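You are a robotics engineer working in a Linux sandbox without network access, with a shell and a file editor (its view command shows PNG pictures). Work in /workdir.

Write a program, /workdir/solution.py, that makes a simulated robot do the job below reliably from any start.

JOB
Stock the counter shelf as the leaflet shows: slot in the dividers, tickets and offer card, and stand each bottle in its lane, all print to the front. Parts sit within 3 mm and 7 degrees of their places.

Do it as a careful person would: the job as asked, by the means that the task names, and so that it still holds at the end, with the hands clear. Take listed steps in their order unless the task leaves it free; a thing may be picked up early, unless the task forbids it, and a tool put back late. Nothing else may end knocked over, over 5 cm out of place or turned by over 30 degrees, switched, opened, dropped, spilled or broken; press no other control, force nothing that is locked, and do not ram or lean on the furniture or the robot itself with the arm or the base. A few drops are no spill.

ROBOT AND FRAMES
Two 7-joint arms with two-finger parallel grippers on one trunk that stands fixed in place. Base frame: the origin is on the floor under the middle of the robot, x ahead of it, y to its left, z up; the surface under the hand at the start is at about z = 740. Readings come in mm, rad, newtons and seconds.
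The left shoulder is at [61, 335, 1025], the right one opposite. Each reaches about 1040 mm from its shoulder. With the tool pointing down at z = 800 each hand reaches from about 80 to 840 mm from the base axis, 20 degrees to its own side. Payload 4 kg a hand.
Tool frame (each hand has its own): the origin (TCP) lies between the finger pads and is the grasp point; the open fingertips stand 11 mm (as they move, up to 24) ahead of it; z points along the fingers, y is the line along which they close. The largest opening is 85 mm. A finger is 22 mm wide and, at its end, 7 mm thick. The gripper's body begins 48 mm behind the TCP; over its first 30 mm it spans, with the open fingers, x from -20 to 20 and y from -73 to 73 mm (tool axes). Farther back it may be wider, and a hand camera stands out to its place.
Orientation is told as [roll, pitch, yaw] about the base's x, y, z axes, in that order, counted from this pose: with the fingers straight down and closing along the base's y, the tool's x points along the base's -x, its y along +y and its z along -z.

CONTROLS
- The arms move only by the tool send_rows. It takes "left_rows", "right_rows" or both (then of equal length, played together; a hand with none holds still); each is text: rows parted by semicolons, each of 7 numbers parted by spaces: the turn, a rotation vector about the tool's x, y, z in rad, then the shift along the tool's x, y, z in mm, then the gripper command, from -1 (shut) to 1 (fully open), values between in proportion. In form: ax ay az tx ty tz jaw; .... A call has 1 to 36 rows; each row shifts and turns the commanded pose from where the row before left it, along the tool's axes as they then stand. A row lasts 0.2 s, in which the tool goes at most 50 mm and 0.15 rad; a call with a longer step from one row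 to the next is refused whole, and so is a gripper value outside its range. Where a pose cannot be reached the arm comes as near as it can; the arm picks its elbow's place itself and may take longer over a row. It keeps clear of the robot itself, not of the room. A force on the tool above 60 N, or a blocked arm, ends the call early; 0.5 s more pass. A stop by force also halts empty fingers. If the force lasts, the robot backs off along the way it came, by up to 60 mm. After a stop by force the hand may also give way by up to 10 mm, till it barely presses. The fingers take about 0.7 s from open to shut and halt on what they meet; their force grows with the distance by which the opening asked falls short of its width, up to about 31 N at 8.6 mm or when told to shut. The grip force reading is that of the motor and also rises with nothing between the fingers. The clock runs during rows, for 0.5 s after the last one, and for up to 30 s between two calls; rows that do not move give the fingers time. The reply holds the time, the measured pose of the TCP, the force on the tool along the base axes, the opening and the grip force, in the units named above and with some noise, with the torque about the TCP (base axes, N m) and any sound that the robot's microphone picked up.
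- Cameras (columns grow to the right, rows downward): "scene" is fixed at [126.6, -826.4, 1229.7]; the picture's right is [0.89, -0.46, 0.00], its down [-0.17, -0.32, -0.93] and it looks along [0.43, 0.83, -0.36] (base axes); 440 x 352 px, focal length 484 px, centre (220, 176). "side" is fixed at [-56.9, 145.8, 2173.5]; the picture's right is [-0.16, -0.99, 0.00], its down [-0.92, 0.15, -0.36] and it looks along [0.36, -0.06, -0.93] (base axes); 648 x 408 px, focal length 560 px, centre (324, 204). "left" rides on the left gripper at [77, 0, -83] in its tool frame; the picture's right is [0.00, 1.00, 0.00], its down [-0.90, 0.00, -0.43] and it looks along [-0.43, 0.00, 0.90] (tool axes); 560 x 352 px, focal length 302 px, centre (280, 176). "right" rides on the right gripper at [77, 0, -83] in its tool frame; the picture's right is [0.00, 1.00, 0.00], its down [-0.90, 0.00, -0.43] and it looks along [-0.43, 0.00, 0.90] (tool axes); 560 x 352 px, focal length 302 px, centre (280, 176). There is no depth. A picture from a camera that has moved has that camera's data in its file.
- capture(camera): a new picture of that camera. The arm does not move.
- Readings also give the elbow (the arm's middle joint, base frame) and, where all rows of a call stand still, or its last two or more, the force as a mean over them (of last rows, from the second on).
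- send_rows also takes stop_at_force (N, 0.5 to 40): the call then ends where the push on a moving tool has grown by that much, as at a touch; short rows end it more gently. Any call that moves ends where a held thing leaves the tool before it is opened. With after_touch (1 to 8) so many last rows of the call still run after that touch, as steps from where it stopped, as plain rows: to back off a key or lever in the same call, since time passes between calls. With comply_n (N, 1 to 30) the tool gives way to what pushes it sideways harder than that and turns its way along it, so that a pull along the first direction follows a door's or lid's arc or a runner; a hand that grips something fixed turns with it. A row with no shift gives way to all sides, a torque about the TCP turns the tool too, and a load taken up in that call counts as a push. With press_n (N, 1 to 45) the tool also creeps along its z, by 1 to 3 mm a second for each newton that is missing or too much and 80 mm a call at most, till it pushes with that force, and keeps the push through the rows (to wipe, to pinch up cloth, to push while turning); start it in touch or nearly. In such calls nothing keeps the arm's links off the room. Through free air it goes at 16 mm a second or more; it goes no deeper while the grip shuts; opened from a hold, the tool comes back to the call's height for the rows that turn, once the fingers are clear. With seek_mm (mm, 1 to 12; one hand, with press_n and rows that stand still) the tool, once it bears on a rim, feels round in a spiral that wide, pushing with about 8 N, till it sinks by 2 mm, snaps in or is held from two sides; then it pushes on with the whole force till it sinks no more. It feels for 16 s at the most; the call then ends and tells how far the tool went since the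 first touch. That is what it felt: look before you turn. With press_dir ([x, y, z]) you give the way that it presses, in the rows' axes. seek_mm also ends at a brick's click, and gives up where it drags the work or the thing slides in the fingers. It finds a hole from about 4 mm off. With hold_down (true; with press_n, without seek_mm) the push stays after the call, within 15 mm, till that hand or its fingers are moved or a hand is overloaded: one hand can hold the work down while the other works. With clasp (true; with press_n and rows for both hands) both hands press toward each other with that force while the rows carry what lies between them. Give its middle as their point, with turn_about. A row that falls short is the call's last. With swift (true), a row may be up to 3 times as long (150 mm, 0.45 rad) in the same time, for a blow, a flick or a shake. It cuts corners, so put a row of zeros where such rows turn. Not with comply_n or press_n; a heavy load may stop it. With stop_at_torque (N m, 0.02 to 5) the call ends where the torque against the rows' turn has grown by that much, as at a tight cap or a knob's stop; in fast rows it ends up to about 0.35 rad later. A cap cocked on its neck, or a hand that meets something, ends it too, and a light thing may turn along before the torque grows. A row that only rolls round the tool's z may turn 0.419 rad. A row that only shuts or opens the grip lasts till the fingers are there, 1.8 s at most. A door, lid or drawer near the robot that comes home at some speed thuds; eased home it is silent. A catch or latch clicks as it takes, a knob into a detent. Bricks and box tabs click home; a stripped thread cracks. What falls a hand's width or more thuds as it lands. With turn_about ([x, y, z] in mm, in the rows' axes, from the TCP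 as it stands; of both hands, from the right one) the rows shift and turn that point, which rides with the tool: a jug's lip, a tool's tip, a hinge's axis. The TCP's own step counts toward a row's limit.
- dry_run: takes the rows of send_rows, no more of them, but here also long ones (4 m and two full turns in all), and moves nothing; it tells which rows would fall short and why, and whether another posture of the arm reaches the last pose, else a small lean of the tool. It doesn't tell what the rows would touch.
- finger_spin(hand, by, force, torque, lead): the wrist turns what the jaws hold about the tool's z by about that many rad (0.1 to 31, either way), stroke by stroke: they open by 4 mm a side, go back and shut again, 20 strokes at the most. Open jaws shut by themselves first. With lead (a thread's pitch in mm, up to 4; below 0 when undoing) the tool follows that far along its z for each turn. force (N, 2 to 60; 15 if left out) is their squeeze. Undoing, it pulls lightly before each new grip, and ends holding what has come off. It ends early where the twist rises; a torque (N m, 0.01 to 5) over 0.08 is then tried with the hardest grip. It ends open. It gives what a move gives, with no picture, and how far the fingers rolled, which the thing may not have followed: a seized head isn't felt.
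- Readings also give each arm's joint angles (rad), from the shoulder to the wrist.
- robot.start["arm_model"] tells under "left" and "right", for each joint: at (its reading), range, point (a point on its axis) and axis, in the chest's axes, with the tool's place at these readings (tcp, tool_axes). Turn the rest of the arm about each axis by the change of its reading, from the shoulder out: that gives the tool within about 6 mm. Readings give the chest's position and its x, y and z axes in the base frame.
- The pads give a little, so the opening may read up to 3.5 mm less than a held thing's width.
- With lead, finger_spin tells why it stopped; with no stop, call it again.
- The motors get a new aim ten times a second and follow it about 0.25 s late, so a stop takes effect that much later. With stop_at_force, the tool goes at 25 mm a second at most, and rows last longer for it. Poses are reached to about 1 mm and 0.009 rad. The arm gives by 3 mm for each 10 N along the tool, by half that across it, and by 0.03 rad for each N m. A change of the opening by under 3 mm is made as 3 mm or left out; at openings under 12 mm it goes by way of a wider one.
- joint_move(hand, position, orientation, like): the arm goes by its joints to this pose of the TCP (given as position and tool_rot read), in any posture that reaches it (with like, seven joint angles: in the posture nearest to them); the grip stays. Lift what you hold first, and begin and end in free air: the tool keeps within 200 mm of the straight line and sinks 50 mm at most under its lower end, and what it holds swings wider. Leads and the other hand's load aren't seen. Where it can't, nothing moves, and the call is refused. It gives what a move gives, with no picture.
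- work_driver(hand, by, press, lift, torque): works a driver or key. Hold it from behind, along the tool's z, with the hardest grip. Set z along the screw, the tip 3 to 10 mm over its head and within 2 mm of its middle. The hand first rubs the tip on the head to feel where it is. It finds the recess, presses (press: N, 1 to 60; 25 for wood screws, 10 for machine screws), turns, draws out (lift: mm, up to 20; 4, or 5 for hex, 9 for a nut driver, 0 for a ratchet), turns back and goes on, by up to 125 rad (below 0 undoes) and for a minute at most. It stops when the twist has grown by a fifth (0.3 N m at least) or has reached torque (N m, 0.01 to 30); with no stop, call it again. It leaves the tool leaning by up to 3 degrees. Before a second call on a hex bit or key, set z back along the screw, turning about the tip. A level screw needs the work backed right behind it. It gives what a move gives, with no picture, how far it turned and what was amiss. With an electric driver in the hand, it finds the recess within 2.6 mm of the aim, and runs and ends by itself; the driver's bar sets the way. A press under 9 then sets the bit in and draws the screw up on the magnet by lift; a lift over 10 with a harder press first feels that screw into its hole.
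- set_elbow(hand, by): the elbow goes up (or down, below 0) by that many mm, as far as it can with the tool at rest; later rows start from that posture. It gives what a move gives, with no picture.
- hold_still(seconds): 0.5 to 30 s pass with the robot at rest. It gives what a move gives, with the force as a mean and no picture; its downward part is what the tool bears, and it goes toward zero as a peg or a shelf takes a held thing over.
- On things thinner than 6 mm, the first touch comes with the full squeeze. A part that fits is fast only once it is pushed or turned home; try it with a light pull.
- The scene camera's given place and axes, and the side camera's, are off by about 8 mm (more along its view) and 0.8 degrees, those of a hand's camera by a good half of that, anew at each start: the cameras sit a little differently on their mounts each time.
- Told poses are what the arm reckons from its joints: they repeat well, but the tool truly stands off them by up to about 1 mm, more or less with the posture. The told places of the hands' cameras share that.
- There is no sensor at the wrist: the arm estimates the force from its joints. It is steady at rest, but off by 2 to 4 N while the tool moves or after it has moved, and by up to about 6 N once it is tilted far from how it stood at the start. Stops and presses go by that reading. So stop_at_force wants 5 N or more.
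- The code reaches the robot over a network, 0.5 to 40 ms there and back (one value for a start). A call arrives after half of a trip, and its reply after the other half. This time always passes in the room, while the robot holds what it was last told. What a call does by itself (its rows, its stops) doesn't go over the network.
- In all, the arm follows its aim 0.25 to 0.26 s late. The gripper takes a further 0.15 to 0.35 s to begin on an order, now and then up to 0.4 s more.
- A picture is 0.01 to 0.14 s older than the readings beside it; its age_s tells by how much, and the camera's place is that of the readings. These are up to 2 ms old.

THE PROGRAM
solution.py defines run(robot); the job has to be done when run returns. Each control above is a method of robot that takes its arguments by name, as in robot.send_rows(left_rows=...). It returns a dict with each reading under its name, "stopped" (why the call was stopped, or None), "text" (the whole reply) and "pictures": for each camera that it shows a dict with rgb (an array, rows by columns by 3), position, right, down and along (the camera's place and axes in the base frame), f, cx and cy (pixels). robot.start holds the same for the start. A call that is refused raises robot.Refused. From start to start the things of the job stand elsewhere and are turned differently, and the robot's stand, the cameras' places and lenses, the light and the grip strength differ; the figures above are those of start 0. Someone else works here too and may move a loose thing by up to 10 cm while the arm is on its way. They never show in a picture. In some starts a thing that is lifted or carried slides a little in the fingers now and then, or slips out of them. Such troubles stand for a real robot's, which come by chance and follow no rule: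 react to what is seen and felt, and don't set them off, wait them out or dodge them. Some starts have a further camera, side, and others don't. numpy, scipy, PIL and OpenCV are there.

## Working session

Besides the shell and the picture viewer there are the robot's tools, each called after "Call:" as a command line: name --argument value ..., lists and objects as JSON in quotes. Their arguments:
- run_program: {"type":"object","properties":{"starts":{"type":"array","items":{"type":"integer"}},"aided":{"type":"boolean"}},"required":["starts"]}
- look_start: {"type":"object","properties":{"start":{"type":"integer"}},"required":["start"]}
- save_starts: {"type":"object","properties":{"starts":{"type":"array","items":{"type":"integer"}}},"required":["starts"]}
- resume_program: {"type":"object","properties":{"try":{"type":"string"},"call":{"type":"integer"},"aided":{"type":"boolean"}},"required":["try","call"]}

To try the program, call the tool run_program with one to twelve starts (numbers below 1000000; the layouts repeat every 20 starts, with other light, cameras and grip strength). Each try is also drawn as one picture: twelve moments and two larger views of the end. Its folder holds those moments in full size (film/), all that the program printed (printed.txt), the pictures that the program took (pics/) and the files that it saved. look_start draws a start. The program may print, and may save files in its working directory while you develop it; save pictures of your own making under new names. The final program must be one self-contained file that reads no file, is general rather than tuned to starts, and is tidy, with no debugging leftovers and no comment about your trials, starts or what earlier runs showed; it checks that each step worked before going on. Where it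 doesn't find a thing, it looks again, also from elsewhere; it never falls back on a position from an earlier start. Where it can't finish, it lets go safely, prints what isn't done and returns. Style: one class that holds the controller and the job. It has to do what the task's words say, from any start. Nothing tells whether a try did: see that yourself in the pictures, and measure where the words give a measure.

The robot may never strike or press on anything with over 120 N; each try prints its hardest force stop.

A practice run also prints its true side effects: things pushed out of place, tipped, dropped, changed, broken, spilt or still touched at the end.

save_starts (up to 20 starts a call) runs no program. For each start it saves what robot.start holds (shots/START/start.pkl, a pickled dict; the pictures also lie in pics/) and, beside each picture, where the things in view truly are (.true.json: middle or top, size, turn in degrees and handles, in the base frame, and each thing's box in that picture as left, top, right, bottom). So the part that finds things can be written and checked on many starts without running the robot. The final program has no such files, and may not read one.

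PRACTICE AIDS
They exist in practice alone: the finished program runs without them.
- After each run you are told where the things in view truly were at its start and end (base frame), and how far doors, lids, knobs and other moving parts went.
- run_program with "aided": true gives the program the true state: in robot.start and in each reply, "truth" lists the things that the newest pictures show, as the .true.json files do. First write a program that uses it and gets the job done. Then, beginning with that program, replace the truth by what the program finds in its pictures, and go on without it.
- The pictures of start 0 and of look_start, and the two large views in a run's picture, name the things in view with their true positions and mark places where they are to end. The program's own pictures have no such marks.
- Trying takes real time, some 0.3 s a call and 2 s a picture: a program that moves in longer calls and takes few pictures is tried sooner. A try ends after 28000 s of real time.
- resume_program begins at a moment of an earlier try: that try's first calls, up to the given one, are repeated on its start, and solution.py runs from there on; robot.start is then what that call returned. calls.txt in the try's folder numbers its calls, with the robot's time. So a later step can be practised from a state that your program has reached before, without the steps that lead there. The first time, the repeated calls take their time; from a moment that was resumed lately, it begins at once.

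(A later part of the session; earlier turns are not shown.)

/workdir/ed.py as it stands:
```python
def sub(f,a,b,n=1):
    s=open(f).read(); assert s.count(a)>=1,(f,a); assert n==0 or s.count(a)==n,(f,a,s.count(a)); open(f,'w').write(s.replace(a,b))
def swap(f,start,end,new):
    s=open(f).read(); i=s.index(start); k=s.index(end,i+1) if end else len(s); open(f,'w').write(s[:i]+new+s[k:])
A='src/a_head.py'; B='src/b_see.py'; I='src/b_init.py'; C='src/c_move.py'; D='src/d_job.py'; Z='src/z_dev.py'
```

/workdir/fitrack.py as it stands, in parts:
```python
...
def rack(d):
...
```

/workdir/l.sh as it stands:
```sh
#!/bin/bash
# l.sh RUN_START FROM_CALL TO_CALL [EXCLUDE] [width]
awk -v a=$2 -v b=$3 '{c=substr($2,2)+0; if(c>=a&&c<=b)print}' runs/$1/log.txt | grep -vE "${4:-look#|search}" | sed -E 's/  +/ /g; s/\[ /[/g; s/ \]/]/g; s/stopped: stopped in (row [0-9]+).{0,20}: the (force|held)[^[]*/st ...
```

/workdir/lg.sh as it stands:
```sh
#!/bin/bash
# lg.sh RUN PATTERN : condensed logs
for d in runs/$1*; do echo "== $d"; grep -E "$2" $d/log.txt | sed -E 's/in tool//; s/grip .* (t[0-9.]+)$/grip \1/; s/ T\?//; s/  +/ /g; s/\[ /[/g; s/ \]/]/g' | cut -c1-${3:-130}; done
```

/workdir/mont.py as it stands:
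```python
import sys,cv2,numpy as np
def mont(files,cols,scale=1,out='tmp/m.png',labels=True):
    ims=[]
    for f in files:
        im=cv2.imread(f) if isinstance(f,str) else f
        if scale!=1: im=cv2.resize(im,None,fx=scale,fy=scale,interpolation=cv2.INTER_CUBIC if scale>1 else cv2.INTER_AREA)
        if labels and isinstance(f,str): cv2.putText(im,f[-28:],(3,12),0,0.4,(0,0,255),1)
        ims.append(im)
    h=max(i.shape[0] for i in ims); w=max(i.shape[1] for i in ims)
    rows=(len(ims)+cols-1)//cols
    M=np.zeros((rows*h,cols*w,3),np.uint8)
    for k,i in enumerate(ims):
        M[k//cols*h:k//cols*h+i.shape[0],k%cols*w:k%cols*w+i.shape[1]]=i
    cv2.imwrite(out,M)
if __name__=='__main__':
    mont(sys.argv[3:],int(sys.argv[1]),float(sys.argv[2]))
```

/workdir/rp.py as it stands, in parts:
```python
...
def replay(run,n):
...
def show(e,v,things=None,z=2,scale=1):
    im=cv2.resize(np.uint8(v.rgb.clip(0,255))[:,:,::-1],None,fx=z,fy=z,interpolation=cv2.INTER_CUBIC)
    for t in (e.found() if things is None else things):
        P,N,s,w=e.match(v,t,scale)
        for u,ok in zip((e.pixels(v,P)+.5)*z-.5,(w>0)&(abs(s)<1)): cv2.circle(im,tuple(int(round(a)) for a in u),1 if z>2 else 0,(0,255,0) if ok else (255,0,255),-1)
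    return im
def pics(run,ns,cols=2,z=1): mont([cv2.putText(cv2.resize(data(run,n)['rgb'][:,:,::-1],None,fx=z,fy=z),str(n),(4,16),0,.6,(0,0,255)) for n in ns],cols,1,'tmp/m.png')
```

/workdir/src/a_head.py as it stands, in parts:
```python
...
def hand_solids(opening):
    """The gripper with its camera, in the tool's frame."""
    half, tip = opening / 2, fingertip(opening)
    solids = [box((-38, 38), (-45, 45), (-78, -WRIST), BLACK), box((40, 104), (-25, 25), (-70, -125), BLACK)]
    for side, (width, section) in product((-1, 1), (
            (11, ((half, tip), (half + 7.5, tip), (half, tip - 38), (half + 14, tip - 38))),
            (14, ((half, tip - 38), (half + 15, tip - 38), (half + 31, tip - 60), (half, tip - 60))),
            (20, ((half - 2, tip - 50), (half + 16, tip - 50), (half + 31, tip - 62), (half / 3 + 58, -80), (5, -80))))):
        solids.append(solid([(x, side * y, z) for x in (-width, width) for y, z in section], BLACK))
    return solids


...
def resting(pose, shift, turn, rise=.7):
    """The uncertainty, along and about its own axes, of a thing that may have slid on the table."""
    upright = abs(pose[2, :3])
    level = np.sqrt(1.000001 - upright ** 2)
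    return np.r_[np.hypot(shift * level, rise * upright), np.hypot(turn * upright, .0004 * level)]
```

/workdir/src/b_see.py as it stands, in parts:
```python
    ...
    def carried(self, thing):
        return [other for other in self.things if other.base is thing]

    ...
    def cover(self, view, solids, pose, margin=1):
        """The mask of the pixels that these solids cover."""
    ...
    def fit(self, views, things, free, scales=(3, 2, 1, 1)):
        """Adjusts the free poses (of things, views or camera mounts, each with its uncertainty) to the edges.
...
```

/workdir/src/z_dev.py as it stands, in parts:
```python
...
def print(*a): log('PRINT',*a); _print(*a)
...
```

Call:
run_program --starts '[20,29,24,26]' --aided true

```text
start 20: the program ran to its end; ended at 634 s after 368 calls; force stops 0; side effects: divider is still touched; picture: runs/017_start20/film.png
truly, at the start (base frame, mm): counter shelf middle [577.0, 26.0, 827.0], turned 85.0 degrees; shelf divider middle [340.0, 150.0, 776.0], turned -84.0 degrees; shelf divider middle [377.0, 155.0, 776.0], turned -84.0 degrees; shelf divider middle [351.0, 49.0, 776.0], turned -84.0 degrees; shelf divider middle [388.0, 53.0, 776.0], turned -84.0 degrees; shelf ticket middle [408.0, -128.0, 768.0], turned -84.0 degrees; shelf ticket middle [362.0, -52.0, 768.0], turned -84.0 degrees; shelf ticket middle [441.0, -84.0, 768.0], turned -84.0 degrees; shelf ticket middle [370.0, -132.0, 768.0], turned -84.0 degrees; shelf ticket middle [399.0, -48.0, 768.0], turned -84.0 degrees; special offer card middle [421.0, 108.0, 787.0], turned -84.0 degrees; small toilet gel bottle middle [452.0, -243.0, 819.0], turned -64.0 degrees; small toilet gel bottle middle [547.0, -329.0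, 819.0], turned 116.0 degrees; small floor cleaner bottle middle [463.0, -338.0, 819.0], turned -9.0 degrees; small floor cleaner bottle middle [621.0, -224.0, 819.0], turned -119.0 degrees; small dish liquid bottle middle [546.0, -216.0, 819.0], turned -130.0 degrees
truly, at the end (base frame, mm): counter shelf middle [579.0, 23.0, 827.0], turned 86.0 degrees; shelf divider middle [342.0, 150.0, 776.0], turned -84.0 degrees; shelf divider middle [578.0, -11.0, 951.0], turned 176.0 degrees; shelf divider middle [582.0, 8.0, 759.0], turned -151.0 degrees; shelf divider middle [572.0, -78.0, 776.0], turned 176.0 degrees; shelf ticket middle [409.0, -129.0, 768.0], turned -84.0 degrees; shelf ticket middle [362.0, -53.0, 768.0], turned -84.0 degrees; shelf ticket middle [442.0, -85.0, 768.0], turned -84.0 degrees; shelf ticket middle [370.0, -133.0, 768.0], turned -84.0 degrees; shelf ticket middle [400.0, -49.0, 768.0], turned -84.0 degrees; special offer card middle [423.0, 107.0, 787.0], turned -84.0 degrees; small toilet gel bottle middle [452.0, -243.0, 819.0], turned -64.0 degrees; small toilet gel bottle middle [547.0, -329.0, 819.0], turned 116.0 degrees; small floor cleaner bottle middle [463.0, -338.0, 819.0], turned -9.0 degrees; small floor cleaner bottle middle [621.0, -224.0, 819.0], turned -119.0 degrees; small dish liquid bottle middle [546.0, -216.0, 819.0], turned -130.0 degrees
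Setback: the divider 2 is not as it was
Setback: the divider 2 does not go into its place
Setback: the divider 2 does not go into its place
^^^^^^
  File "solution.py", line 432, in outline
    pose = self.seen_from(view, self.where(thing))
                                ~~~~~~~~~~^^^^^^^
  File "solution.py", line 307, in where
    return thing.pose if thing.base is None else self.where(thing.base) @ thing.pose
                                                 ~~~~~~~~~~~~~~~~~~~~~~~^~~~~~~~~~~~
ValueError: matmul: Input operand 1 does not have enough dimensions (has 0, gufunc core with signature (n?,k),(k,m?)->(n?,m?) requires 1)

start 29: the program ran to its end; ended at 4087 s after 2037 calls; force stops 0; side effects: none; picture: runs/017_start29/film.png
truly, at the start (base frame, mm): counter shelf middle [647.0, 17.0, 827.0], turned -97.0 degrees; shelf divider middle [457.0, 176.0, 776.0], turned -95.0 degrees; shelf divider middle [495.0, 173.0, 776.0], turned -95.0 degrees; shelf divider middle [447.0, 75.0, 776.0], turned -95.0 degrees; shelf divider middle [485.0, 71.0, 776.0], turned -95.0 degrees; shelf ticket middle [468.0, -110.0, 768.0], turned -95.0 degrees; shelf ticket middle [438.0, -27.0, 768.0], turned -95.0 degrees; shelf ticket middle [509.0, -74.0, 768.0], turned -95.0 degrees; shelf ticket middle [430.0, -106.0, 768.0], turned -95.0 degrees; shelf ticket middle [475.0, -30.0, 768.0], turned -95.0 degrees; special offer card middle [528.0, 118.0, 787.0], turned -95.0 degrees; small toilet gel bottle middle [512.0, -249.0, 819.0], turned -74.0 degrees; small toilet gel bottle middle [592.0, -333.0, 819.0], turned 6.0 degrees; small floor cleaner bottle middle [506.0, -345.0, 819.0], turned -19.0 degrees; small floor cleaner bottle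 middle [682.0, -260.0, 819.0], turned -129.0 degrees; small dish liquid bottle middle [597.0, -255.0, 819.0], turned 36.0 degrees
truly, at the end (base frame, mm): counter shelf middle [647.0, 17.0, 827.0], turned -97.0 degrees; shelf divider middle [634.0, -84.0, 776.0], turned -7.0 degrees; shelf divider middle [658.0, 119.0, 776.0], turned -7.0 degrees; shelf divider middle [642.0, -16.0, 776.0], turned -7.0 degrees; shelf divider middle [650.0, 51.0, 776.0], turned -7.0 degrees; shelf ticket middle [597.0, 160.0, 768.0], turned -97.0 degrees; shelf ticket middle [589.0, 92.0, 768.0], turned -97.0 degrees; shelf ticket middle [581.0, 25.0, 768.0], turned -97.0 degrees; shelf ticket middle [430.0, -107.0, 768.0], turned -96.0 degrees; shelf ticket middle [476.0, -29.0, 768.0], turned -95.0 degrees; special offer card middle [712.0, 10.0, 940.0], turned -96.0 degrees; small toilet gel bottle middle [681.0, 150.0, 823.0], turned -96.0 degrees; small toilet gel bottle middle [640.0, 154.0, 823.0], turned -96.0 degrees; small floor cleaner bottle middle [633.0, 88.0, 823.0], turned -97.0 degrees; small floor cleaner bottle middle [674.0, 82.0, 823.0], turned -97.0 degrees; small dish liquid bottle middle [668.0, 16.0, 823.0], turned -97.0 degrees
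Setback: the divider 0 is not as it was
Setback: the ticket 1 does not go into its place
Setback: the ticket 1 does not go into its place
Setback: the ticket 2 does not go into its place
Setback: the ticket 2 does not go into its place
Setback: the red bottle 9 does not go into its place
Setback: the red bottle 9 does not go into its place
Setback: the yellow bottle 7 is not as it was
Setback: the yellow bottle 7 is not as it was
Setback: the blue bottle 5 is not as it was
Setback: the blue bottle 5 is not as it was
Setback: the blue bottle 5 is not as it was
Setback: the blue bottle 5 is not as it was
Setback: the yellow bottle 2 is not as it was
Setback: the yellow bottle 2 is not as it was
Setback: the yellow bottle 2 is not as it was
Setback: the yellow bottle 2 is not as it was
Setback: the yellow bottle 2 is not as it was
Setback: the yellow bottle 2 is not as it was
Setback: the yellow bottle 2 is not as it was
Setback: the yellow bottle 2 is not as it was
Setback: the yellow bottle 2 is not as it was
Setback: the yellow bottle 2 is not as it was
Setback: the yellow bottle 2 is not as it was

start 24: the program ran to its end; ended at 454 s after 249 calls; force stops 0; side effects: none; picture: runs/017_start24/film.png
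truly, at the start (base frame, mm): counter shelf middle [528.0, 38.0, 827.0], turned -94.0 degrees; shelf divider middle [351.0, 160.0, 776.0], turned -100.0 degrees; shelf divider middle [389.0, 154.0, 776.0], turned -100.0 degrees; shelf divider middle [334.0, 60.0, 776.0], turned -100.0 degrees; shelf divider middle [371.0, 53.0, 776.0], turned -100.0 degrees; shelf ticket middle [340.0, -126.0, 768.0], turned -100.0 degrees; shelf ticket middle [316.0, -41.0, 768.0], turned -100.0 degrees; shelf ticket middle [384.0, -93.0, 768.0], turned -100.0 degrees; shelf ticket middle [302.0, -119.0, 768.0], turned -100.0 degrees; shelf ticket middle [353.0, -47.0, 768.0], turned -100.0 degrees; special offer card middle [417.0, 97.0, 787.0], turned -100.0 degrees; small toilet gel bottle middle [366.0, -259.0, 819.0], turned -72.0 degrees; small toilet gel bottle middle [448.0, -357.0, 819.0], turned 108.0 degrees; small floor cleaner bottle middle [363.0, -355.0, 819.0], turned -17.0 degrees; small floor cleaner bottle middle [536.0, -264.0, 819.0], turned -127.0 degrees; small dish liquid bottle middle [451.0, -261.0, 819.0], turned 38.0 degrees
truly, at the end (base frame, mm): counter shelf middle [528.0, 38.0, 827.0], turned -94.0 degrees; shelf divider middle [353.0, 161.0, 776.0], turned -100.0 degrees; shelf divider middle [534.0, 140.0, 776.0], turned -4.0 degrees; shelf divider middle [525.0, 4.0, 776.0], turned -4.0 degrees; shelf divider middle [530.0, 72.0, 776.0], turned -4.0 degrees; shelf ticket middle [474.0, 185.0, 761.0], turned -94.0 degrees; shelf ticket middle [317.0, -40.0, 768.0], turned -100.0 degrees; shelf ticket middle [385.0, -93.0, 768.0], turned -100.0 degrees; shelf ticket middle [303.0, -119.0, 768.0], turned -100.0 degrees; shelf ticket middle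 [354.0, -47.0, 768.0], turned -100.0 degrees; special offer card middle [420.0, 97.0, 787.0], turned -100.0 degrees; small toilet gel bottle middle [366.0, -259.0, 819.0], turned -72.0 degrees; small toilet gel bottle middle [448.0, -357.0, 819.0], turned 108.0 degrees; small floor cleaner bottle middle [363.0, -355.0, 819.0], turned -17.0 degrees; small floor cleaner bottle middle [536.0, -264.0, 819.0], turned -127.0 degrees; small dish liquid bottle middle [451.0, -261.0, 819.0], turned 38.0 degrees
Setback: the fingers met something at the divider 3
Setback: the right hand has lost its part
Setback: the left hand has lost its part
^^^^^^
  File "solution.py", line 432, in outline
    pose = self.seen_from(view, self.where(thing))
                                ~~~~~~~~~~^^^^^^^
  File "solution.py", line 307, in where
    return thing.pose if thing.base is None else self.where(thing.base) @ thing.pose
                                                 ~~~~~~~~~~~~~~~~~~~~~~~^~~~~~~~~~~~
ValueError: matmul: Input operand 1 does not have enough dimensions (has 0, gufunc core with signature (n?,k),(k,m?)->(n?,m?) requires 1)

start 26: the program ran to its end; ended at 2541 s after 1305 calls; force stops 0; side effects: none; picture: runs/017_start26/film.png
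truly, at the start (base frame, mm): counter shelf middle [631.0, 41.0, 827.0], turned -87.0 degrees; shelf divider middle [407.0, 127.0, 776.0], turned -83.0 degrees; shelf divider middle [445.0, 131.0, 776.0], turned -83.0 degrees; shelf divider middle [419.0, 26.0, 776.0], turned -83.0 degrees; shelf divider middle [457.0, 30.0, 776.0], turned -83.0 degrees; shelf ticket middle [478.0, -151.0, 768.0], turned -83.0 degrees; shelf ticket middle [431.0, -76.0, 768.0], turned -83.0 degrees; shelf ticket middle [511.0, -107.0, 768.0], turned -83.0 degrees; shelf ticket middle [441.0, -155.0, 768.0], turned -83.0 degrees; shelf ticket middle [469.0, -71.0, 768.0], turned -83.0 degrees; special offer card middle [489.0, 85.0, 787.0], turned -83.0 degrees; small toilet gel bottle middle [529.0, -291.0, 819.0], turned -56.0 degrees; small toilet gel bottle middle [634.0, -364.0, 819.0], turned 124.0 degrees; small floor cleaner bottle middle [551.0, -384.0, 819.0], turned -1.0 degrees; small floor cleaner bottle middle [694.0, -251.0, 819.0], turned -111.0 degrees; small dish liquid bottle middle [612.0, -271.0, 819.0], turned 54.0 degrees
truly, at the end (base frame, mm): counter shelf middle [631.0, 41.0, 827.0], turned -87.0 degrees; shelf divider middle [636.0, -61.0, 776.0], turned 3.0 degrees; shelf divider middle [626.0, 143.0, 776.0], turned 2.0 degrees; shelf divider middle [633.0, 7.0, 776.0], turned 3.0 degrees; shelf divider middle [629.0, 76.0, 776.0], turned 3.0 degrees; shelf ticket middle [478.0, -150.0, 768.0], turned -83.0 degrees; shelf ticket middle [561.0, 105.0, 768.0], turned -87.0 degrees; shelf ticket middle [564.0, 38.0, 768.0], turned -87.0 degrees; shelf ticket middle [571.0, -98.0, 768.0], turned -87.0 degrees; shelf ticket middle [567.0, -31.0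, 768.0], turned -87.0 degrees; special offer card middle [697.0, 45.0, 940.0], turned -87.0 degrees; small toilet gel bottle middle [645.0, 180.0, 823.0], turned -88.0 degrees; small toilet gel bottle middle [605.0, 177.0, 823.0], turned -88.0 degrees; small floor cleaner bottle middle [606.0, 109.0, 823.0], turned -89.0 degrees; small floor cleaner bottle middle [647.0, 111.0, 823.0], turned -85.0 degrees; small dish liquid bottle middle [610.0, 42.0, 823.0], turned -87.0 degrees
Setback: the ticket 3 does not go into its place
Setback: the ticket 3 does not go into its place
Setback: the left hand has lost its part
Setback: the yellow bottle 7 is not as it was
Setback: the yellow bottle 7 is not as it was
Setback: the yellow bottle 7 is not as it was
Setback: the yellow bottle 7 is not as it was
Setback: no grip takes a bottle to its place
Setback: the yellow bottle 2 is not as it was
Setback: the yellow bottle 2 is not as it was
```

```bash
cd /workdir && ./lg.sh 017_start20 "PICK|LOWER|INSPECT|SOUND|END|PRINT|DRY|SKIP|held w" 110 | head -32;  ./lg.sh 017_start24 "PICK|LOWER|INSPECT|SOUND|END|PRINT|DRY|SKIP|left the" 130 | head -40
```

```text
== runs/017_start20
 54 c34 PICK divider 3 None right 0.00 [388.1 54. 793.9] y6.1 t0.0 grip t0.0
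 101 c46 held w 2.8 Terr [0.2 0.5 -0.8] 0 tt1
 124 c57 LOWER -1.3 Terr [0.4 0.1 -0.5] 0 tt0
 133 c62 INSPECT divider 3 False [0.9 2. 2.4] [3.9 -16.4 3.3] Terr [2.7 -5.8 3.2] 4 tt0 real 361 cpu 79
 133 c62 SKIP divider None
 133 c62 PICK divider 2 None right 0.00 [350.5 49.9 794.4] y6.1 t0.0 grip t0.0
 144 c70 held w 2.8 Terr [-0.8 2.7 3.2] -0 tt0
 167 c83 LOWER 27.6 Terr [2.6 -0.3 3.4] 0 tt0
 186 c96 LOWER 2.6 Terr [2.6 0.2 3.4] -0 tt0
 196 c101 INSPECT divider 2 False [-1.6 -0.8 5.8] [0.2 -7. 0.6] Terr [0.1 -0.2 6.] 1 tt0 real 477 cpu 81
 196 c101 PICK divider 2 None left 0.00 [573.2 -6. 799.9] y-94.2 t7.0 grip t0.0
 226 c114 PRINT Setback: the divider 2 is not as it was
 226 c114 PICK divider 2 None left 0.00 [573.4 -5. 800.2] y-94.2 t7.0 grip t0.0
 248 c125 held w 4.5 Terr [0.2 0.6 4.8] 1 tt2
 268 c138 LOWER 16.3 Terr [-3.2 1.5 6.9] 0 tt12
 287 c151 LOWER 15.8 Terr [-3. 1.1 6.7] 0 tt12
 306 c164 LOWER 15.9 Terr [-2.4 0.9 6.5] -0 tt12
 325 c177 LOWER 17.5 Terr [-2.9 0.8 7.3] -0 tt12
 344 c190 LOWER 15.7 Terr [-2.8 1.1 6.5] -0 tt12
 364 c203 LOWER 16.5 Terr [-2.2 1.4 6.1] 0 tt12
 383 c216 LOWER 14.9 Terr [-2.5 0.8 6.8] -0 tt13
 402 c229 LOWER 15.8 Terr [-3.2 1.5 6.4] 0 tt12
 402 c229 PRINT Setback: the divider 2 does not go into its place
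 421 c242 LOWER 15.8 Terr [-2.4 0.8 6.5] 0 tt12
 441 c255 LOWER 16.2 Terr [-2.8 1.6 6.7] 0 tt12
 457 c265 LOWER 15.2 Terr [-3.1 1.4 6.9] 0 tt12
 473 c275 LOWER 15.2 Terr [-3.3 1.1 6.1] 0 tt12
 490 c285 LOWER 15.4 Terr [-2.7 1.2 6.] 0 tt13
 509 c298 LOWER 16.0 Terr [-2.2 1.2 6.7] 0 tt13
 528 c311 LOWER 14.7 Terr [-2.5 1.1 6.6] 0 tt13
 546 c323 LOWER 15.0 Terr [-3.2 1.2 6.7] 0 tt13
== runs/017_start24
 55 c34 PICK divider 1 None left 0.00 [388.5 154.3 793.8] y-10.0 t0.0 grip t0.0
 131 c61 LOWER -2.0 Terr [0.9 -0.3 -0.5] -0 tt0
 141 c66 INSPECT divider 1 False [0.1 1.1 3.4] [1.8 -15.8 1.2] Terr [-0.3 4.6 4.7] 1 tt0 real 382 cpu 79
 141 c66 SKIP divider None
 141 c66 PICK divider 3 None left 0.00 [370.8 52.7 794.7] y-10.0 t0.0 grip t0.0
 159 c75 PRINT Setback: the fingers met something at the divider 3
 159 c75 PICK divider 3 None left 0.00 [371.6 53.3 794.1] y-9.9 t0.0 grip t0.0
 200 c101 LOWER 42.5 Terr [-0.9 -0.1 10.1] -0 tt1
 219 c114 LOWER 9.7 Terr [-1.7 0.4 10.4] -0 tt1
 228 c119 INSPECT divider 3 False [-0.9 -0.4 3.8] [2.5 -14.3 2.] Terr [-0.1 3.1 5.] 2 tt0 real 530 cpu 82
 228 c119 SKIP divider None
 228 c119 PICK divider 2 None right 0.00 [334.9 60.6 798.2] y-10.3 t0.0 grip t11.2
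 274 c146 LOWER 42.0 Terr [-3.1 1.3 3.1] -0 tt0
 294 c159 LOWER 7.5 Terr [-3. 1.3 7.6] -0 tt0
 303 c164 INSPECT divider 2 False [-3.6 -1.2 -1.5] [-1.3 15. 0.8] Terr [1.2 -7.4 -0.5] 1 tt0 real 681 cpu 85
 303 c164 SKIP divider None
 303 c164 PICK divider 0 None right 0.00 [353.2 163.1 797.] y-10.2 t0.0 grip t0.0
 318 c177 stopped: stopped in row 6 (right hand): the held thing left the tool; the commanded [15.0, 0.0] [[352.6, 161.5, 909.0]]
 318 c177 PRINT Setback: the right hand has lost its part
 325 c182 INSPECT divider 0 False [212. 185.7 5.6] [-12.9 -12.6 -95.5] Terr [2.3 0.2 6.7] -0 tt0 real 722 cpu 86
 325 c182 SKIP divider None
 325 c182 PICK ticket 3 blue left 0.00 [339.4 -125.9 778.1] y-10.2 t0.0 grip t11.2
 390 c211 LOWER 10.9 Terr [-0.3 -0.3 0.4] 0 tt1
 397 c217 LOWER 0.2 Terr [0.2 -0.1 0.7] 1 tt1
 399 c219 stopped: stopped in row 6 (left hand): the held thing left the tool; the commanded p [0.0, 15.0] [[475.5, 184.1, 896.9]]
 399 c219 PRINT Setback: the left hand has lost its part
 449 c246 INSPECT ticket 3 False [0. 0. 0.] [0. 0. 0.] real 985 cpu 103
 449 c246 SKIP ticket blue
 449 c246 PICK ticket 0 green left 0.00 [317.2 -40.6 777.9] y-10.3 t0.0 grip t0.0
 hand=grip.hand; log('PICK',part.name,part.colour,hand.name,'%.2f'%part.proof,desc(s.where(part)),'grip',desc(grip.pose@DOWN)); su
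 454 c249 END real 991
```

```bash
cd /workdir && ./l.sh 017_start20 34 96 "xx" 140 | grep -v "fit divider"; ./l.sh 017_start24 66 101 "search|fit divider" 140
```

```text
c34 look#10 right [379.2 24.1 1018.2] y-14.8 t0.2 w 85.0 q567 [0.7 1.5 1.5] model 1.9 s0.18
c34 search shelf [277. 246.] [580.4 31.6 742.1] y174.3 t0.0
c34 fit shelf 5027/5802 b0.76 d [3.1 5.3 -0.7] [-0. -0.1 0.6] [576.8 26.6 741.3] y174.9 t0.0 Terr [-0.2 0.6 1.3] -0 tt0
c34 fit shelf 2386/5353 b0.05 d [4.1 1.6 2.3] [0. 0. 0.6] [580. 68.9 742.9] y175.4 t0.1
c34 fit shelf 2171/5213 b0.09 d [2.6 -6.7 0.] [0. 0. 0.2] [583.2 86.3 742.] y174.5 t0.1
c34 fit shelf 2454/5375 b0.06 d [4.2 0.3 1.4] [0. 0. 1.1] [579.3 63.6 743.5] y175.4 t0.1 Terr [2.2 37.7 3.5] 0 tt0
c34 fit shelf 3303/5630 b0.32 d [3.9 13. 0.7] [-0. 0. 1.6] [576.8 35. 742.8] y175.9 t0.1 Terr [-0.3 9. 2.8] 1 tt0
c34 fit shelf 5030/5809 b0.75 d [3.1 -10.7 -0.7] [-0. -0.1 0.6] [576.8 26.6 741.3] y174.9 t0.0 Terr [-0.2 0.6 1.3] -0 tt0
c34 fit shelf 2507/5475 b0.08 d [4.8 -6.9 0.1] [0. 0. 2.3] [573.1 7.1 742.2] y176.6 t0.1 Terr [-3.9 -18.8 2.2] 2 tt0
c34 fit shelf 2312/5527 b0.05 d [4. -3.8 0.6] [0. 0. 1.4] [572. -11.9 742.7] y175.7 t0.1 Terr [-5.1 -37.9 2.7] 1 tt0
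c34 search rack [96. 83. 78.] [396.2 25. 742.] y8.5 t0.1
c34 fit rack 4786/6910 b0.54 d [-5.4 -6.3 -0.4] [0. 0. -3.] [391.8 18. 741.6] y5.5 t0.1 
c34 fit rack 4834/6905 b0.54 d [9.2 -0.2 1.8] [0. 0. 4.6] [391.9 17.9 741.4] y5.5 t0.1 
c34 fit rack 2840/6889 b0.11 d [-7.1 2.2 -0.8] [-0. 0. -2.4] [395.9 -21.3 741.2] y6.1 t0.1 
c34 fit rack 3225/6846 b0.10 d [-7.1 0.6 1.1] [0. 0. -3.3] [393.9 -7.1 743.2] y5.2 t0.1 
c34 fit rack 4791/6925 b0.54 d [-5.4 9.6 -0.4] [0. 0. -3.] [391.8 17.9 741.6] y5.5 t0.1 
c34 fit rack 3175/6746 b0.08 d [-4.5 -1.1 -1.] [-0. 0. -2.7] [389.6 39.1 741.] y5.8 t0.1 
c34 fit rack 2625/6662 b0.08 d [-3.8 2.9 2.3] [-0. 0. -2.2] [387.4 59. 744.3] y6.3 t0.1 
c34 fit rack 2343/6594 b0.11 d [-2.4 2.7 2.1] [0. 0. -3.1] [386.4 74.8 744.] y5.4 t0.1 
c34 calib [75. 84. 88. 68. 75. 73. 74. 83. 70. 76.] [(array([5.4, -1.5, -7.6]), array([-2.6, 0.5, 0.1])), (array([-1.2, -0.9, 4.2]), array([
c34 search blue bottle 0 [49. 32.] [780.5 406.8 880.5] y-145.5 t0.0
c34 search blue bottle 0 [4. 2. 1.] [776.1 338.5 759.5] y136.2 t90.0
c34 search green bottle 1 [30. 28. 25.] [772.9 380.8 881.1] y-157.9 t0.1
c34 search green bottle 1 [8. 7. 7.] [784.8 358.3 760.8] y128.7 t90.0
c34 search yellow bottle 2 [37. 36. 33.] [777.2 348.9 885.3] y172.6 t0.0
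c34 search yellow bottle 2 [7. 4. 3.] [288.5 209.5 758.] y158.6 t89.9
c34 search red bottle 3 [49. 38. 38.] [420.2 308.1 883.9] y-153.8 t0.1
c34 search red bottle 3 [96. 72. 65.] [350.6 283.9 757.3] y-74.7 t89.9
c34 fit red bottle 3 539/580 b0.92 d [-3.9 -6.7 2.9] [6.9 0. -0.] [344.8 279.4 761.2] y-81.6 t89.9
c34 fit red bottle 3 421/470 b0.86 d [-1. 1.1 -0.7] [0.1 -0. -0.] [586.7 314.5 761.2] y-81.7 t90.0
c34 fit red bottle 3 270/512 b0.48 d [0.1 3.1 3.8] [-1.2 -0. -0.] [482.9 463.3 761.] y98.3 t90.0
c34 search red bottle 4 [50. 47. 44.] [404.6 425.3 881.7] y-96.4 t0.0
c34 search red bottle 4 [100. 96. 89.] [401.9 414.9 762.7] y102.2 t90.0
c34 fit red bottle 4 457/603 b0.65 d [1.4 -5. 1.1] [3.9 0. 0.] [406.6 417.1 761.3] y98.3 t90.0
c34 fit red bottle 4 288/615 b0.42 d [-1.3 -1.7 10.1] [1.6 0. -0.] [429.9 256.4 761.5] y-81.9 t90.0
c34 fit red bottle 4 450/535 b0.77 d [-0.6 -2.2 1.1] [1.3 -0. -0.] [506.3 302.8 761.1] y-81.6 t90.0
c34 fit red bottle 4 424/473 b0.87 d [1. -1. -0.8] [0.5 -0. -0.] [586.7 314.5 761.3] y-81.6 t90.0
c34 fit red bottle 4 286/616 b0.42 d [-6.1 42. 3.7] [-18.1 0. -0.] [429.5 256.4 761.5] y-82.1 t89.9
c34 search red bottle 8 [36. 30. 30.] [590. 317.4 882.] y-98.1 t0.0
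c34 search red bottle 8 [104. 92. 89.] [412.4 416.5 761.1] y94.3 t90.0
c34 fit red bottle 8 460/603 b0.65 d [-0.2 5.7 1.1] [-4. 0. 0.] [406.6 417.1 761.3] y98.3 t90.0
c34 fit red bottle 8 461/603 b0.65 d [-1.4 25.7 -3.8] [-17.2 0. -0.] [406.7 417.1 761.2] y98.3 t90.0
c34 fit red bottle 8 287/616 b0.42 d [-0.7 23.7 2.4] [-14.7 0. -0.] [429.6 256.4 761.5] y-82.1 t90.0
c34 fit red bottle 8 289/617 b0.42 d [-5.8 -13.9 4.8] [11. 0. -0.] [429.9 256.5 761.3] y-81.9 t90.0
c34 fit red bottle 8 457/602 b0.64 d [-1.6 -21.9 -0.1] [21. 0. 0.] [406.5 417.1 761.3] y98.4 t89.9
c34 search red bottle 9 [42. 42. 38.] [583.8 389.5 883.] y-86.7 t0.0
c34 search red bottle 9 [74. 47. 30.] [588.4 314.3 762.1] y-81.3 t90.0
c34 fit red bottle 9 429/473 b0.88 d [0.9 -1.6 -0.4] [0.4 -0. -0.] [586.7 314.5 761.2] y-81.6 t90.0
c34 fit red bottle 9 232/445 b0.42 d [-0.5 -5.9 1.2] [4.9 -0. -0.] [563.6 475. 761.1] y98.2 t90.0
c34 search blue bottle 0 [31. 28. 25.] [790.9 400.7 883.6] y-155.6 t0.0
c34 search green bottle 1 [19. 18. 16.] [788. 373.9 885.2] y179.1 t0.0
c34 search green bottle 1 [8. 8. 7.] [816.3 209.6 761.3] y-108.1 t90.0
c34 search yellow bottle 2 [43. 41. 40.] [784. 366.5 885.2] y-178.5 t0.0
c34 search yellow bottle 2 [16. 13. 12.] [284.7 168.2 762.3] y141.7 t90.0
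c34 search blue bottle 0 [105. 100. 90.] [449.4 -242.3 882.] y-3.2 t0.1
c34 search blue bottle 0 [16. 11. 5.] [526.5 -232.3 760.] y9.2 t90.0
c34 fit blue bottle 0 533/580 b0.90 d [2.7 -0.3 0.2] [0. -0. 29.8] [452. -242.7 882.2] y26.6 t0.1 Terr [-0.1 0.3 -0.8] 1 tt0
c34 fit blue bottle 0 534/582 b0.90 d [-1.8 -0. -0.8] [0. -0. -20.8] [452. -242.7 882.2] y27.4 t0.1 Terr [0.1 0.3 -0.8] 1 tt0
c34 fit blue bottle 0 501/543 b0.90 d [-2.8 1.4 0.2] [0. -0. 7.] [547.3 -328.9 881.9] y-153.6 t0.1 Terr [0.4 0.1 -1.1] 0 tt0
c34 fit blue bottle 0 347/481 b0.67 d [-3.9 0. -0.7] [-0. 0. -6.2] [547.4 -328.8 882.] y26.9 t0.0 Terr [0.4 0.1 -1.] -179 tt0
c34 fit blue bottle 0 350/636 b0.50 d [-2.3 -1.4 -0.5] [-0. 0. 38.8] [452.1 -242.6 882.3] y-158.2 t0.0 Terr [0.1 0.4 -0.7] 176 tt0
c34 search green bottle 1 [105. 62. 53.] [463.2 -338.3 883.3] y82.9 t0.1
c34 search green bottle 1 [8. 8. 7.] [360.5 -603.2 761.1] y134.7 t90.0
c34 fit green bottle 1 348/445 b0.72 d [0.4 0.6 -0.8] [0. -0. -2.4] [462.6 -337.8 882.5] y80.6 t0.0 Terr [-0.3 0.2 -0.5] -0 tt0
c34 fit green bottle 1 247/588 b0.34 d [6.1 -4.8 -0.9] [-0. 0. -4.] [462.6 -338. 882.3] y-99.2 t0.1 Terr [-0.4 0. -0.7] 180 tt0
c34 search yellow bottle 2 [89. 88. 69.] [631.5 -318.4 881.8] y-78.4 t0.0
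c34 search yellow bottle 2 [61. 52. 47.] [626.4 -230.9 758.4] y106.8 t90.0
c34 fit yellow bottle 2 375/484 b0.64 d [0.9 0.3 0.6] [-0. 0. 4.9] [632. -319.2 882.4] y-73.5 t0.0
c34 fit yellow bottle 2 446/573 b0.76 d [1.1 1. 1.] [0. 0. -3.] [546.8 -215.8 882.4] y-39.8 t0.0 Terr [0.9 0.2 -0.6] 0 tt0
c34 fit yellow bottle 2 207/363 b0.51 d [-0.8 -0.8 0.6] [0. -0. -1.6] [632. -319.5 882.2] y105.5 t0.0
c34 fit yellow bottle 2 283/559 b0.50 d [0.1 1.2 2.3] [-0. -0. 2.] [546.9 -215.8 882.7] y140.3 t0.0 Terr [0.8 0.2 -0.3] -180 tt0
c34 search blue bottle 5 [77. 72. 63.] [548.6 -327.7 883.6] y29.7 t0.0
c34 search blue bottle 5 [29. 15. 7.] [551. -256.9 760.1] y86.4 t90.0
c34 fit blue bottle 5 342/478 b0.67 d [-1.6 -0.4 -1.5] [-0. 0. -2.9] [547.5 -328.9 882.] y26.8 t0.0 Terr [0.4 0.1 -1.] -179 tt0
c34 fit blue bottle 5 496/542 b0.90 d [1.7 -0.8 -2.4] [0. -0. 11.5] [547.4 -328.9 882.] y-153.6 t0.0 Terr [0.4 0.1 -1.] 0 tt0
c34 fit blue bottle 5 500/544 b0.90 d [3.3 1.5 -1.] [0. -0. -36.] [547.4 -328.9 881.9] y-153.4 t0.0 Terr [0.4 0.1 -1.1] 1 tt0
c34 search green bottle 6 [32. 31. 23.] [622.9 -222.3 884.4] y-22.0 t0.0
c34 search green bottle 6 [11. 10. 10.] [361.8 -605.5 759.4] y159.0 t90.0
c34 fit green bottle 6 399/502 b0.79 d [-1. -1.8 -1.9] [0. 0. -6.2] [621.3 -223.6 882.5] y-28.3 t0.0 Terr [0.3 0.4 -0.5] 1 tt0
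c34 fit green bottle 6 300/480 b0.62 d [-0.7 0.1 0.3] [-0. -0. 12.1] [621.3 -223.5 882.6] y151.2 t0.0 Terr [0.3 0.4 -0.4] -180 tt0
c34 search yellow bottle 7 [74. 63. 51.] [635.5 -318.7 882.] y-73.7 t0.1
c34 search yellow bottle 7 [56. 54. 46.] [615. -232.7 760.] y117.8 t90.0
c34 fit yellow bottle 7 369/424 b0.78 d [-0.6 -3.5 0.4] [-0. 0. 0.3] [631.9 -319.1 882.4] y-73.4 t0.1
c34 fit yellow bottle 7 204/317 b0.61 d [1.9 -1.1 0.6] [0. -0. -4.7] [632. -319.5 882.1] y105.7 t0.1
c34 fit yellow bottle 7 371/423 b0.79 d [-11.6 -10.1 1.8] [0. 0. -41.9] [632. -319.2 882.3] y-73.1 t0.0
c34 PICK divider 3 None right 0.00 [388.1 54. 793.9] y6.1 t0.0 grip [0. 0. 3.] y-90.0 t0.0
c38 look#11 right [387.5 54.4 853.5] y-84.1 t0.2 w 14.8 q567 [0.6 1. 0.3] model 0.6 s0.00
c38 fit rack 1082/1263 b0.83 d [0.3 -0.1 0.1] [0. 0. -0.] 
c46 held w 2.8 Terr [0.2 0.5 -0.8] 0 tt1
c49 look#12 right [568.9 -75.8 972.9] y175.1 t0.2 w 2.8 q567 [0.3 1.4 -0.7] model -0.7 s0.38
c49 fit shelf 1238/1322 b0.71 d [0.1 0.2 0.4] [-0. 0. 0.] Terr [-0.2 0.7 0.7] 0 tt0
c52 look#13 right [567.4 -75.3 851.7] y175.2 t0.3 w 2.8 q567 [0.3 1.1 -0.8] model -0.7 s0.16
c52 fit shelf 561/645 b0.78 d [-0.2 0.2 0.5] [0. 0. 0.] Terr [0. 0.5 0.8] 0 tt0
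c57 stop row 20 force [85.1, 2.8] [[568.5, -74.9, 796.5]]
c57 LOWER -1.3 Terr [0.4 0.1 -0.5] 0 tt0
c57 release [-0.2 101.7 52.7] y90.0 t0.3 F [0.6, 0.0, 2.2] Terr [0.4 0.1 -0.5] 0 tt0
c62 look#14 right [541.2 3.1 955.6] y-93.5 t17.3 w 14.8 q567 [0.7 1.4 0.4] model 0.5 s0.40
c62 fit shelf 549/780 b0.83 d [0.4 -0.9 -0.3] [0. -0. -0.] Terr [-0.3 1.4 0.] 0 tt0
c62 search divider 3 [76. 76. 75.] [575.5 -72.1 804.3] y-98.6 t22.6
c62 INSPECT divider 3 False [0.9 2. 2.4] [3.9 -16.4 3.3] Terr [2.7 -5.8 3.2] 4 tt0 real 361 cpu 79
c62 SKIP divider None
c62 PICK divider 2 None right 0.00 [350.5 49.9 794.4] y6.1 t0.0 grip [0. 0. 3.] y-90.0 t0.0
c65 look#15 right [350.1 50.3 852.6] y-84.1 t0.2 w 14.8 q567 [0.6 1. 0.3] model 0.5 s0.00
c65 fit rack 788/1244 b0.33 d [0.6 1.5 3.] [0. 0. -0.1] [392.8 18.5 743.3] y6.0 t0.0 
c70 held w 2.8 Terr [-0.8 2.7 3.2] -0 tt0
c73 look#16 right [574.1 -6. 974.9] y175.3 t0.2 w 2.8 q567 [0.3 1.5 -0.8] model -0.8 s0.61
c73 fit shelf 1293/1422 b0.70 d [-0.2 1.1 0.3] [-0. 0. 0.] Terr [-0.2 0.2 0.6] 0 tt0
c78 look#17 right [574.2 -7.5 852.5] y174.8 t0.5 w 2.8 q567 [0.3 1.1 -0.8] model -0.8 s0.37
c78 fit shelf 776/1008 b0.42 d [-0.2 0. 0.5] [-0. 0. 0.] Terr [-0. 0.2 0.8] 0 tt0
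c83 stop row 9 force [85.1, 2.8] [[575.4, -8.3, 825.4]]
c83 LOWER 27.6 Terr [2.6 -0.3 3.4] 0 tt0
c86 look#18 right [575.6 -8. 975.2] y175.1 t0.3 w 2.8 q567 [0.2 1.5 -0.8] model -0.8 s0.61
c86 fit shelf 1294/1427 b0.72 d [0.3 0.1 0.2] [-0. 0. 0.] Terr [-0.3 0.1 0.5] 0 tt0
c91 look#19 right [575. -7.6 851.4] y175.0 t0.1 w 2.8 q567 [0.3 1.2 -0.8] model -0.8 s0.38
c91 fit shelf 764/1006 b0.42 d [-0. 0. 0.6] [-0. 0. -0.] Terr [-0.3 0.1 0.8] 0 tt0
c96 stop row 17 force [85.1, 2.8] [[575.6, -7.8, 800.4]]
c96 LOWER 2.6 Terr [2.6 0.2 3.4] -0 tt0
c96 release [-1.8 33.9 56.6] y89.9 t0.1 F [0.8, 1.1, 2.5] Terr [2.6 0.2 3.4] -0 tt0
c66 look#14 left [528.9 49.5 953.] y86.0 t17.1 w 15.0 q567 [0.4 1.5 0.8] model -0.8 s0.45
c66 fit shelf 617/777 b0.29 d [-0.3 0.2 0.4] [0. -0. 0.1] Terr [-0.3 -0.5 0.6] -0 tt0
c66 INSPECT divider 1 False [0.1 1.1 3.4] [1.8 -15.8 1.2] Terr [-0.3 4.6 4.7] 1 tt0 real 382 cpu 79
c66 SKIP divider None
c66 PICK divider 3 None left 0.00 [370.8 52.7 794.7] y-10.0 t0.0 grip [0. 0. 3.] y-90.0 t0.0
c70 look#15 left [371.9 52.8 853.3] y-100.2 t0.1 w 15.0 q567 [-0.2 0.8 -2.] model 2.4 s0.60
c70 fit rack 1108/1229 b0.75 d [0.8 0.6 -0.1] [-0. -0. 0.1] 
c74 stop row 6 force [15.0, 85.3] [[371.1, 52.4, 803.6]]
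c75 PRINT Setback: the fingers met something at the divider 3
c75 PICK divider 3 None left 0.00 [371.6 53.3 794.1] y-9.9 t0.0 grip [0. 0. 3.] y-90.0 t0.0
c77 look#16 left [371.6 53.6 853.1] y-100.2 t0.0 w 15.0 q567 [-0.2 0.8 -2.] model 2.4 s0.60
c77 fit rack 764/1261 b0.58 d [0.5 0.7 3.9] [0. 0. -0.4] [365.8 17.3 744.1] y-10.3 t0.0 
c79 look#17 left [372.7 53.7 857.7] y-100.2 t0.1 w 15.0 q567 [-0.2 0.8 -2.] model 2.4 s0.60
c79 fit rack 722/1224 b0.59 d [-0.1 -0.1 4.] [0. 0. -0.] [365.7 17.2 744.2] y-10.3 t0.0 
c87 held w 3.1 Terr [0.6 1.7 3.3] -0 tt1
c91 look#18 left [529.7 70.5 976.3] y-4.2 t0.4 w 2.7 q567 [0.5 1.3 2.4] model -2.5 s0.66
c91 fit shelf 1044/1418 b0.49 d [0.1 0.5 1.1] [-0. -0. -0.] Terr [-0.2 -0. 1.3] -0 tt0
c96 look#19 left [530. 71.1 852.7] y-4.1 t0.3 w 2.7 q567 [0.5 1.1 2.3] model -2.5 s0.63
c96 fit shelf 688/1033 b0.45 d [0. 1.8 0.4] [-0. 0. 0.] Terr [0. 1.7 0.6] -0 tt0
c101 stop row 5 force [2.7, 85.3] [[530.3, 73.9, 840.1]]
c101 LOWER 42.5 Terr [-0.9 -0.1 10.1] -0 tt1
```

```bash
cd /workdir && python - <<'E'
from ed import *
sub(A,"""            (14, ((half, tip - 38), (half + 15, tip - 38), (half + 31, tip - 60), (half, tip - 60))),
            (20, ((half - 2, tip - 50), (half + 16, tip - 50), (half + 31, tip - 62), (half / 3 + 58, -80), (5, -80))))):""",
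"""            (14, ((half, tip - 36), (half + 15, tip - 34), (half + 32, tip - 46), (half + 32, tip - 60), (half, tip - 60))),
            (20, ((half - 2, tip - 42), (half + 18, tip - 42), (half + 32, tip - 52), (half / 3 + 58, -80), (5, -80))))):""")
E
cat > t17.py <<'E'
from rp import *
ims=[]
for run,n in (('017_start20',15),('017_start20',5)):
    e,v=replay(run,n); im=show(e,v,z=1)
    m=e.cover(v,hand_solids(e.hand.opening),e.hand.pose,1)
    cs,_=cv2.findContours(np.uint8(m),cv2.RETR_LIST,cv2.CHAIN_APPROX_NONE); cv2.drawContours(im,cs,-1,(0,0,255),1); ims.append(im)
mont(ims,2,1,'tmp/m.png')
e,v=replay('017_start20',15); p=e.rack.pose
for sc in ((3,),(2,),(1,),(3,2,1,1),(2,1,1)):
    e.rack.pose=p; r=e.fit([v],[e.rack]+e.carried(e.rack),[(e.rack,resting(p,3,.02))],sc); print(sc,r,(inv(p)@e.rack.pose)[:3,3])
E
python t17.py
```

```text
(3,) (array([662.]), array([1206]), np.float64(0.20895329164200374)) [0.82 1.22 2.33]
(2,) (array([718.]), array([1210]), np.float64(0.3455721043538711)) [ 0.8   0.3  -0.67]
(1,) (array([858.]), array([1236]), np.float64(0.5319405050707959)) [ 0.74 -0.26 -0.67]
(3, 2, 1, 1) (array([787.]), array([1238]), np.float64(0.3129852630681668)) [0.63 1.46 2.91]
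(2, 1, 1) (array([869.]), array([1233]), np.float64(0.5519370759214014)) [ 0.67 -0.27 -0.55]
```

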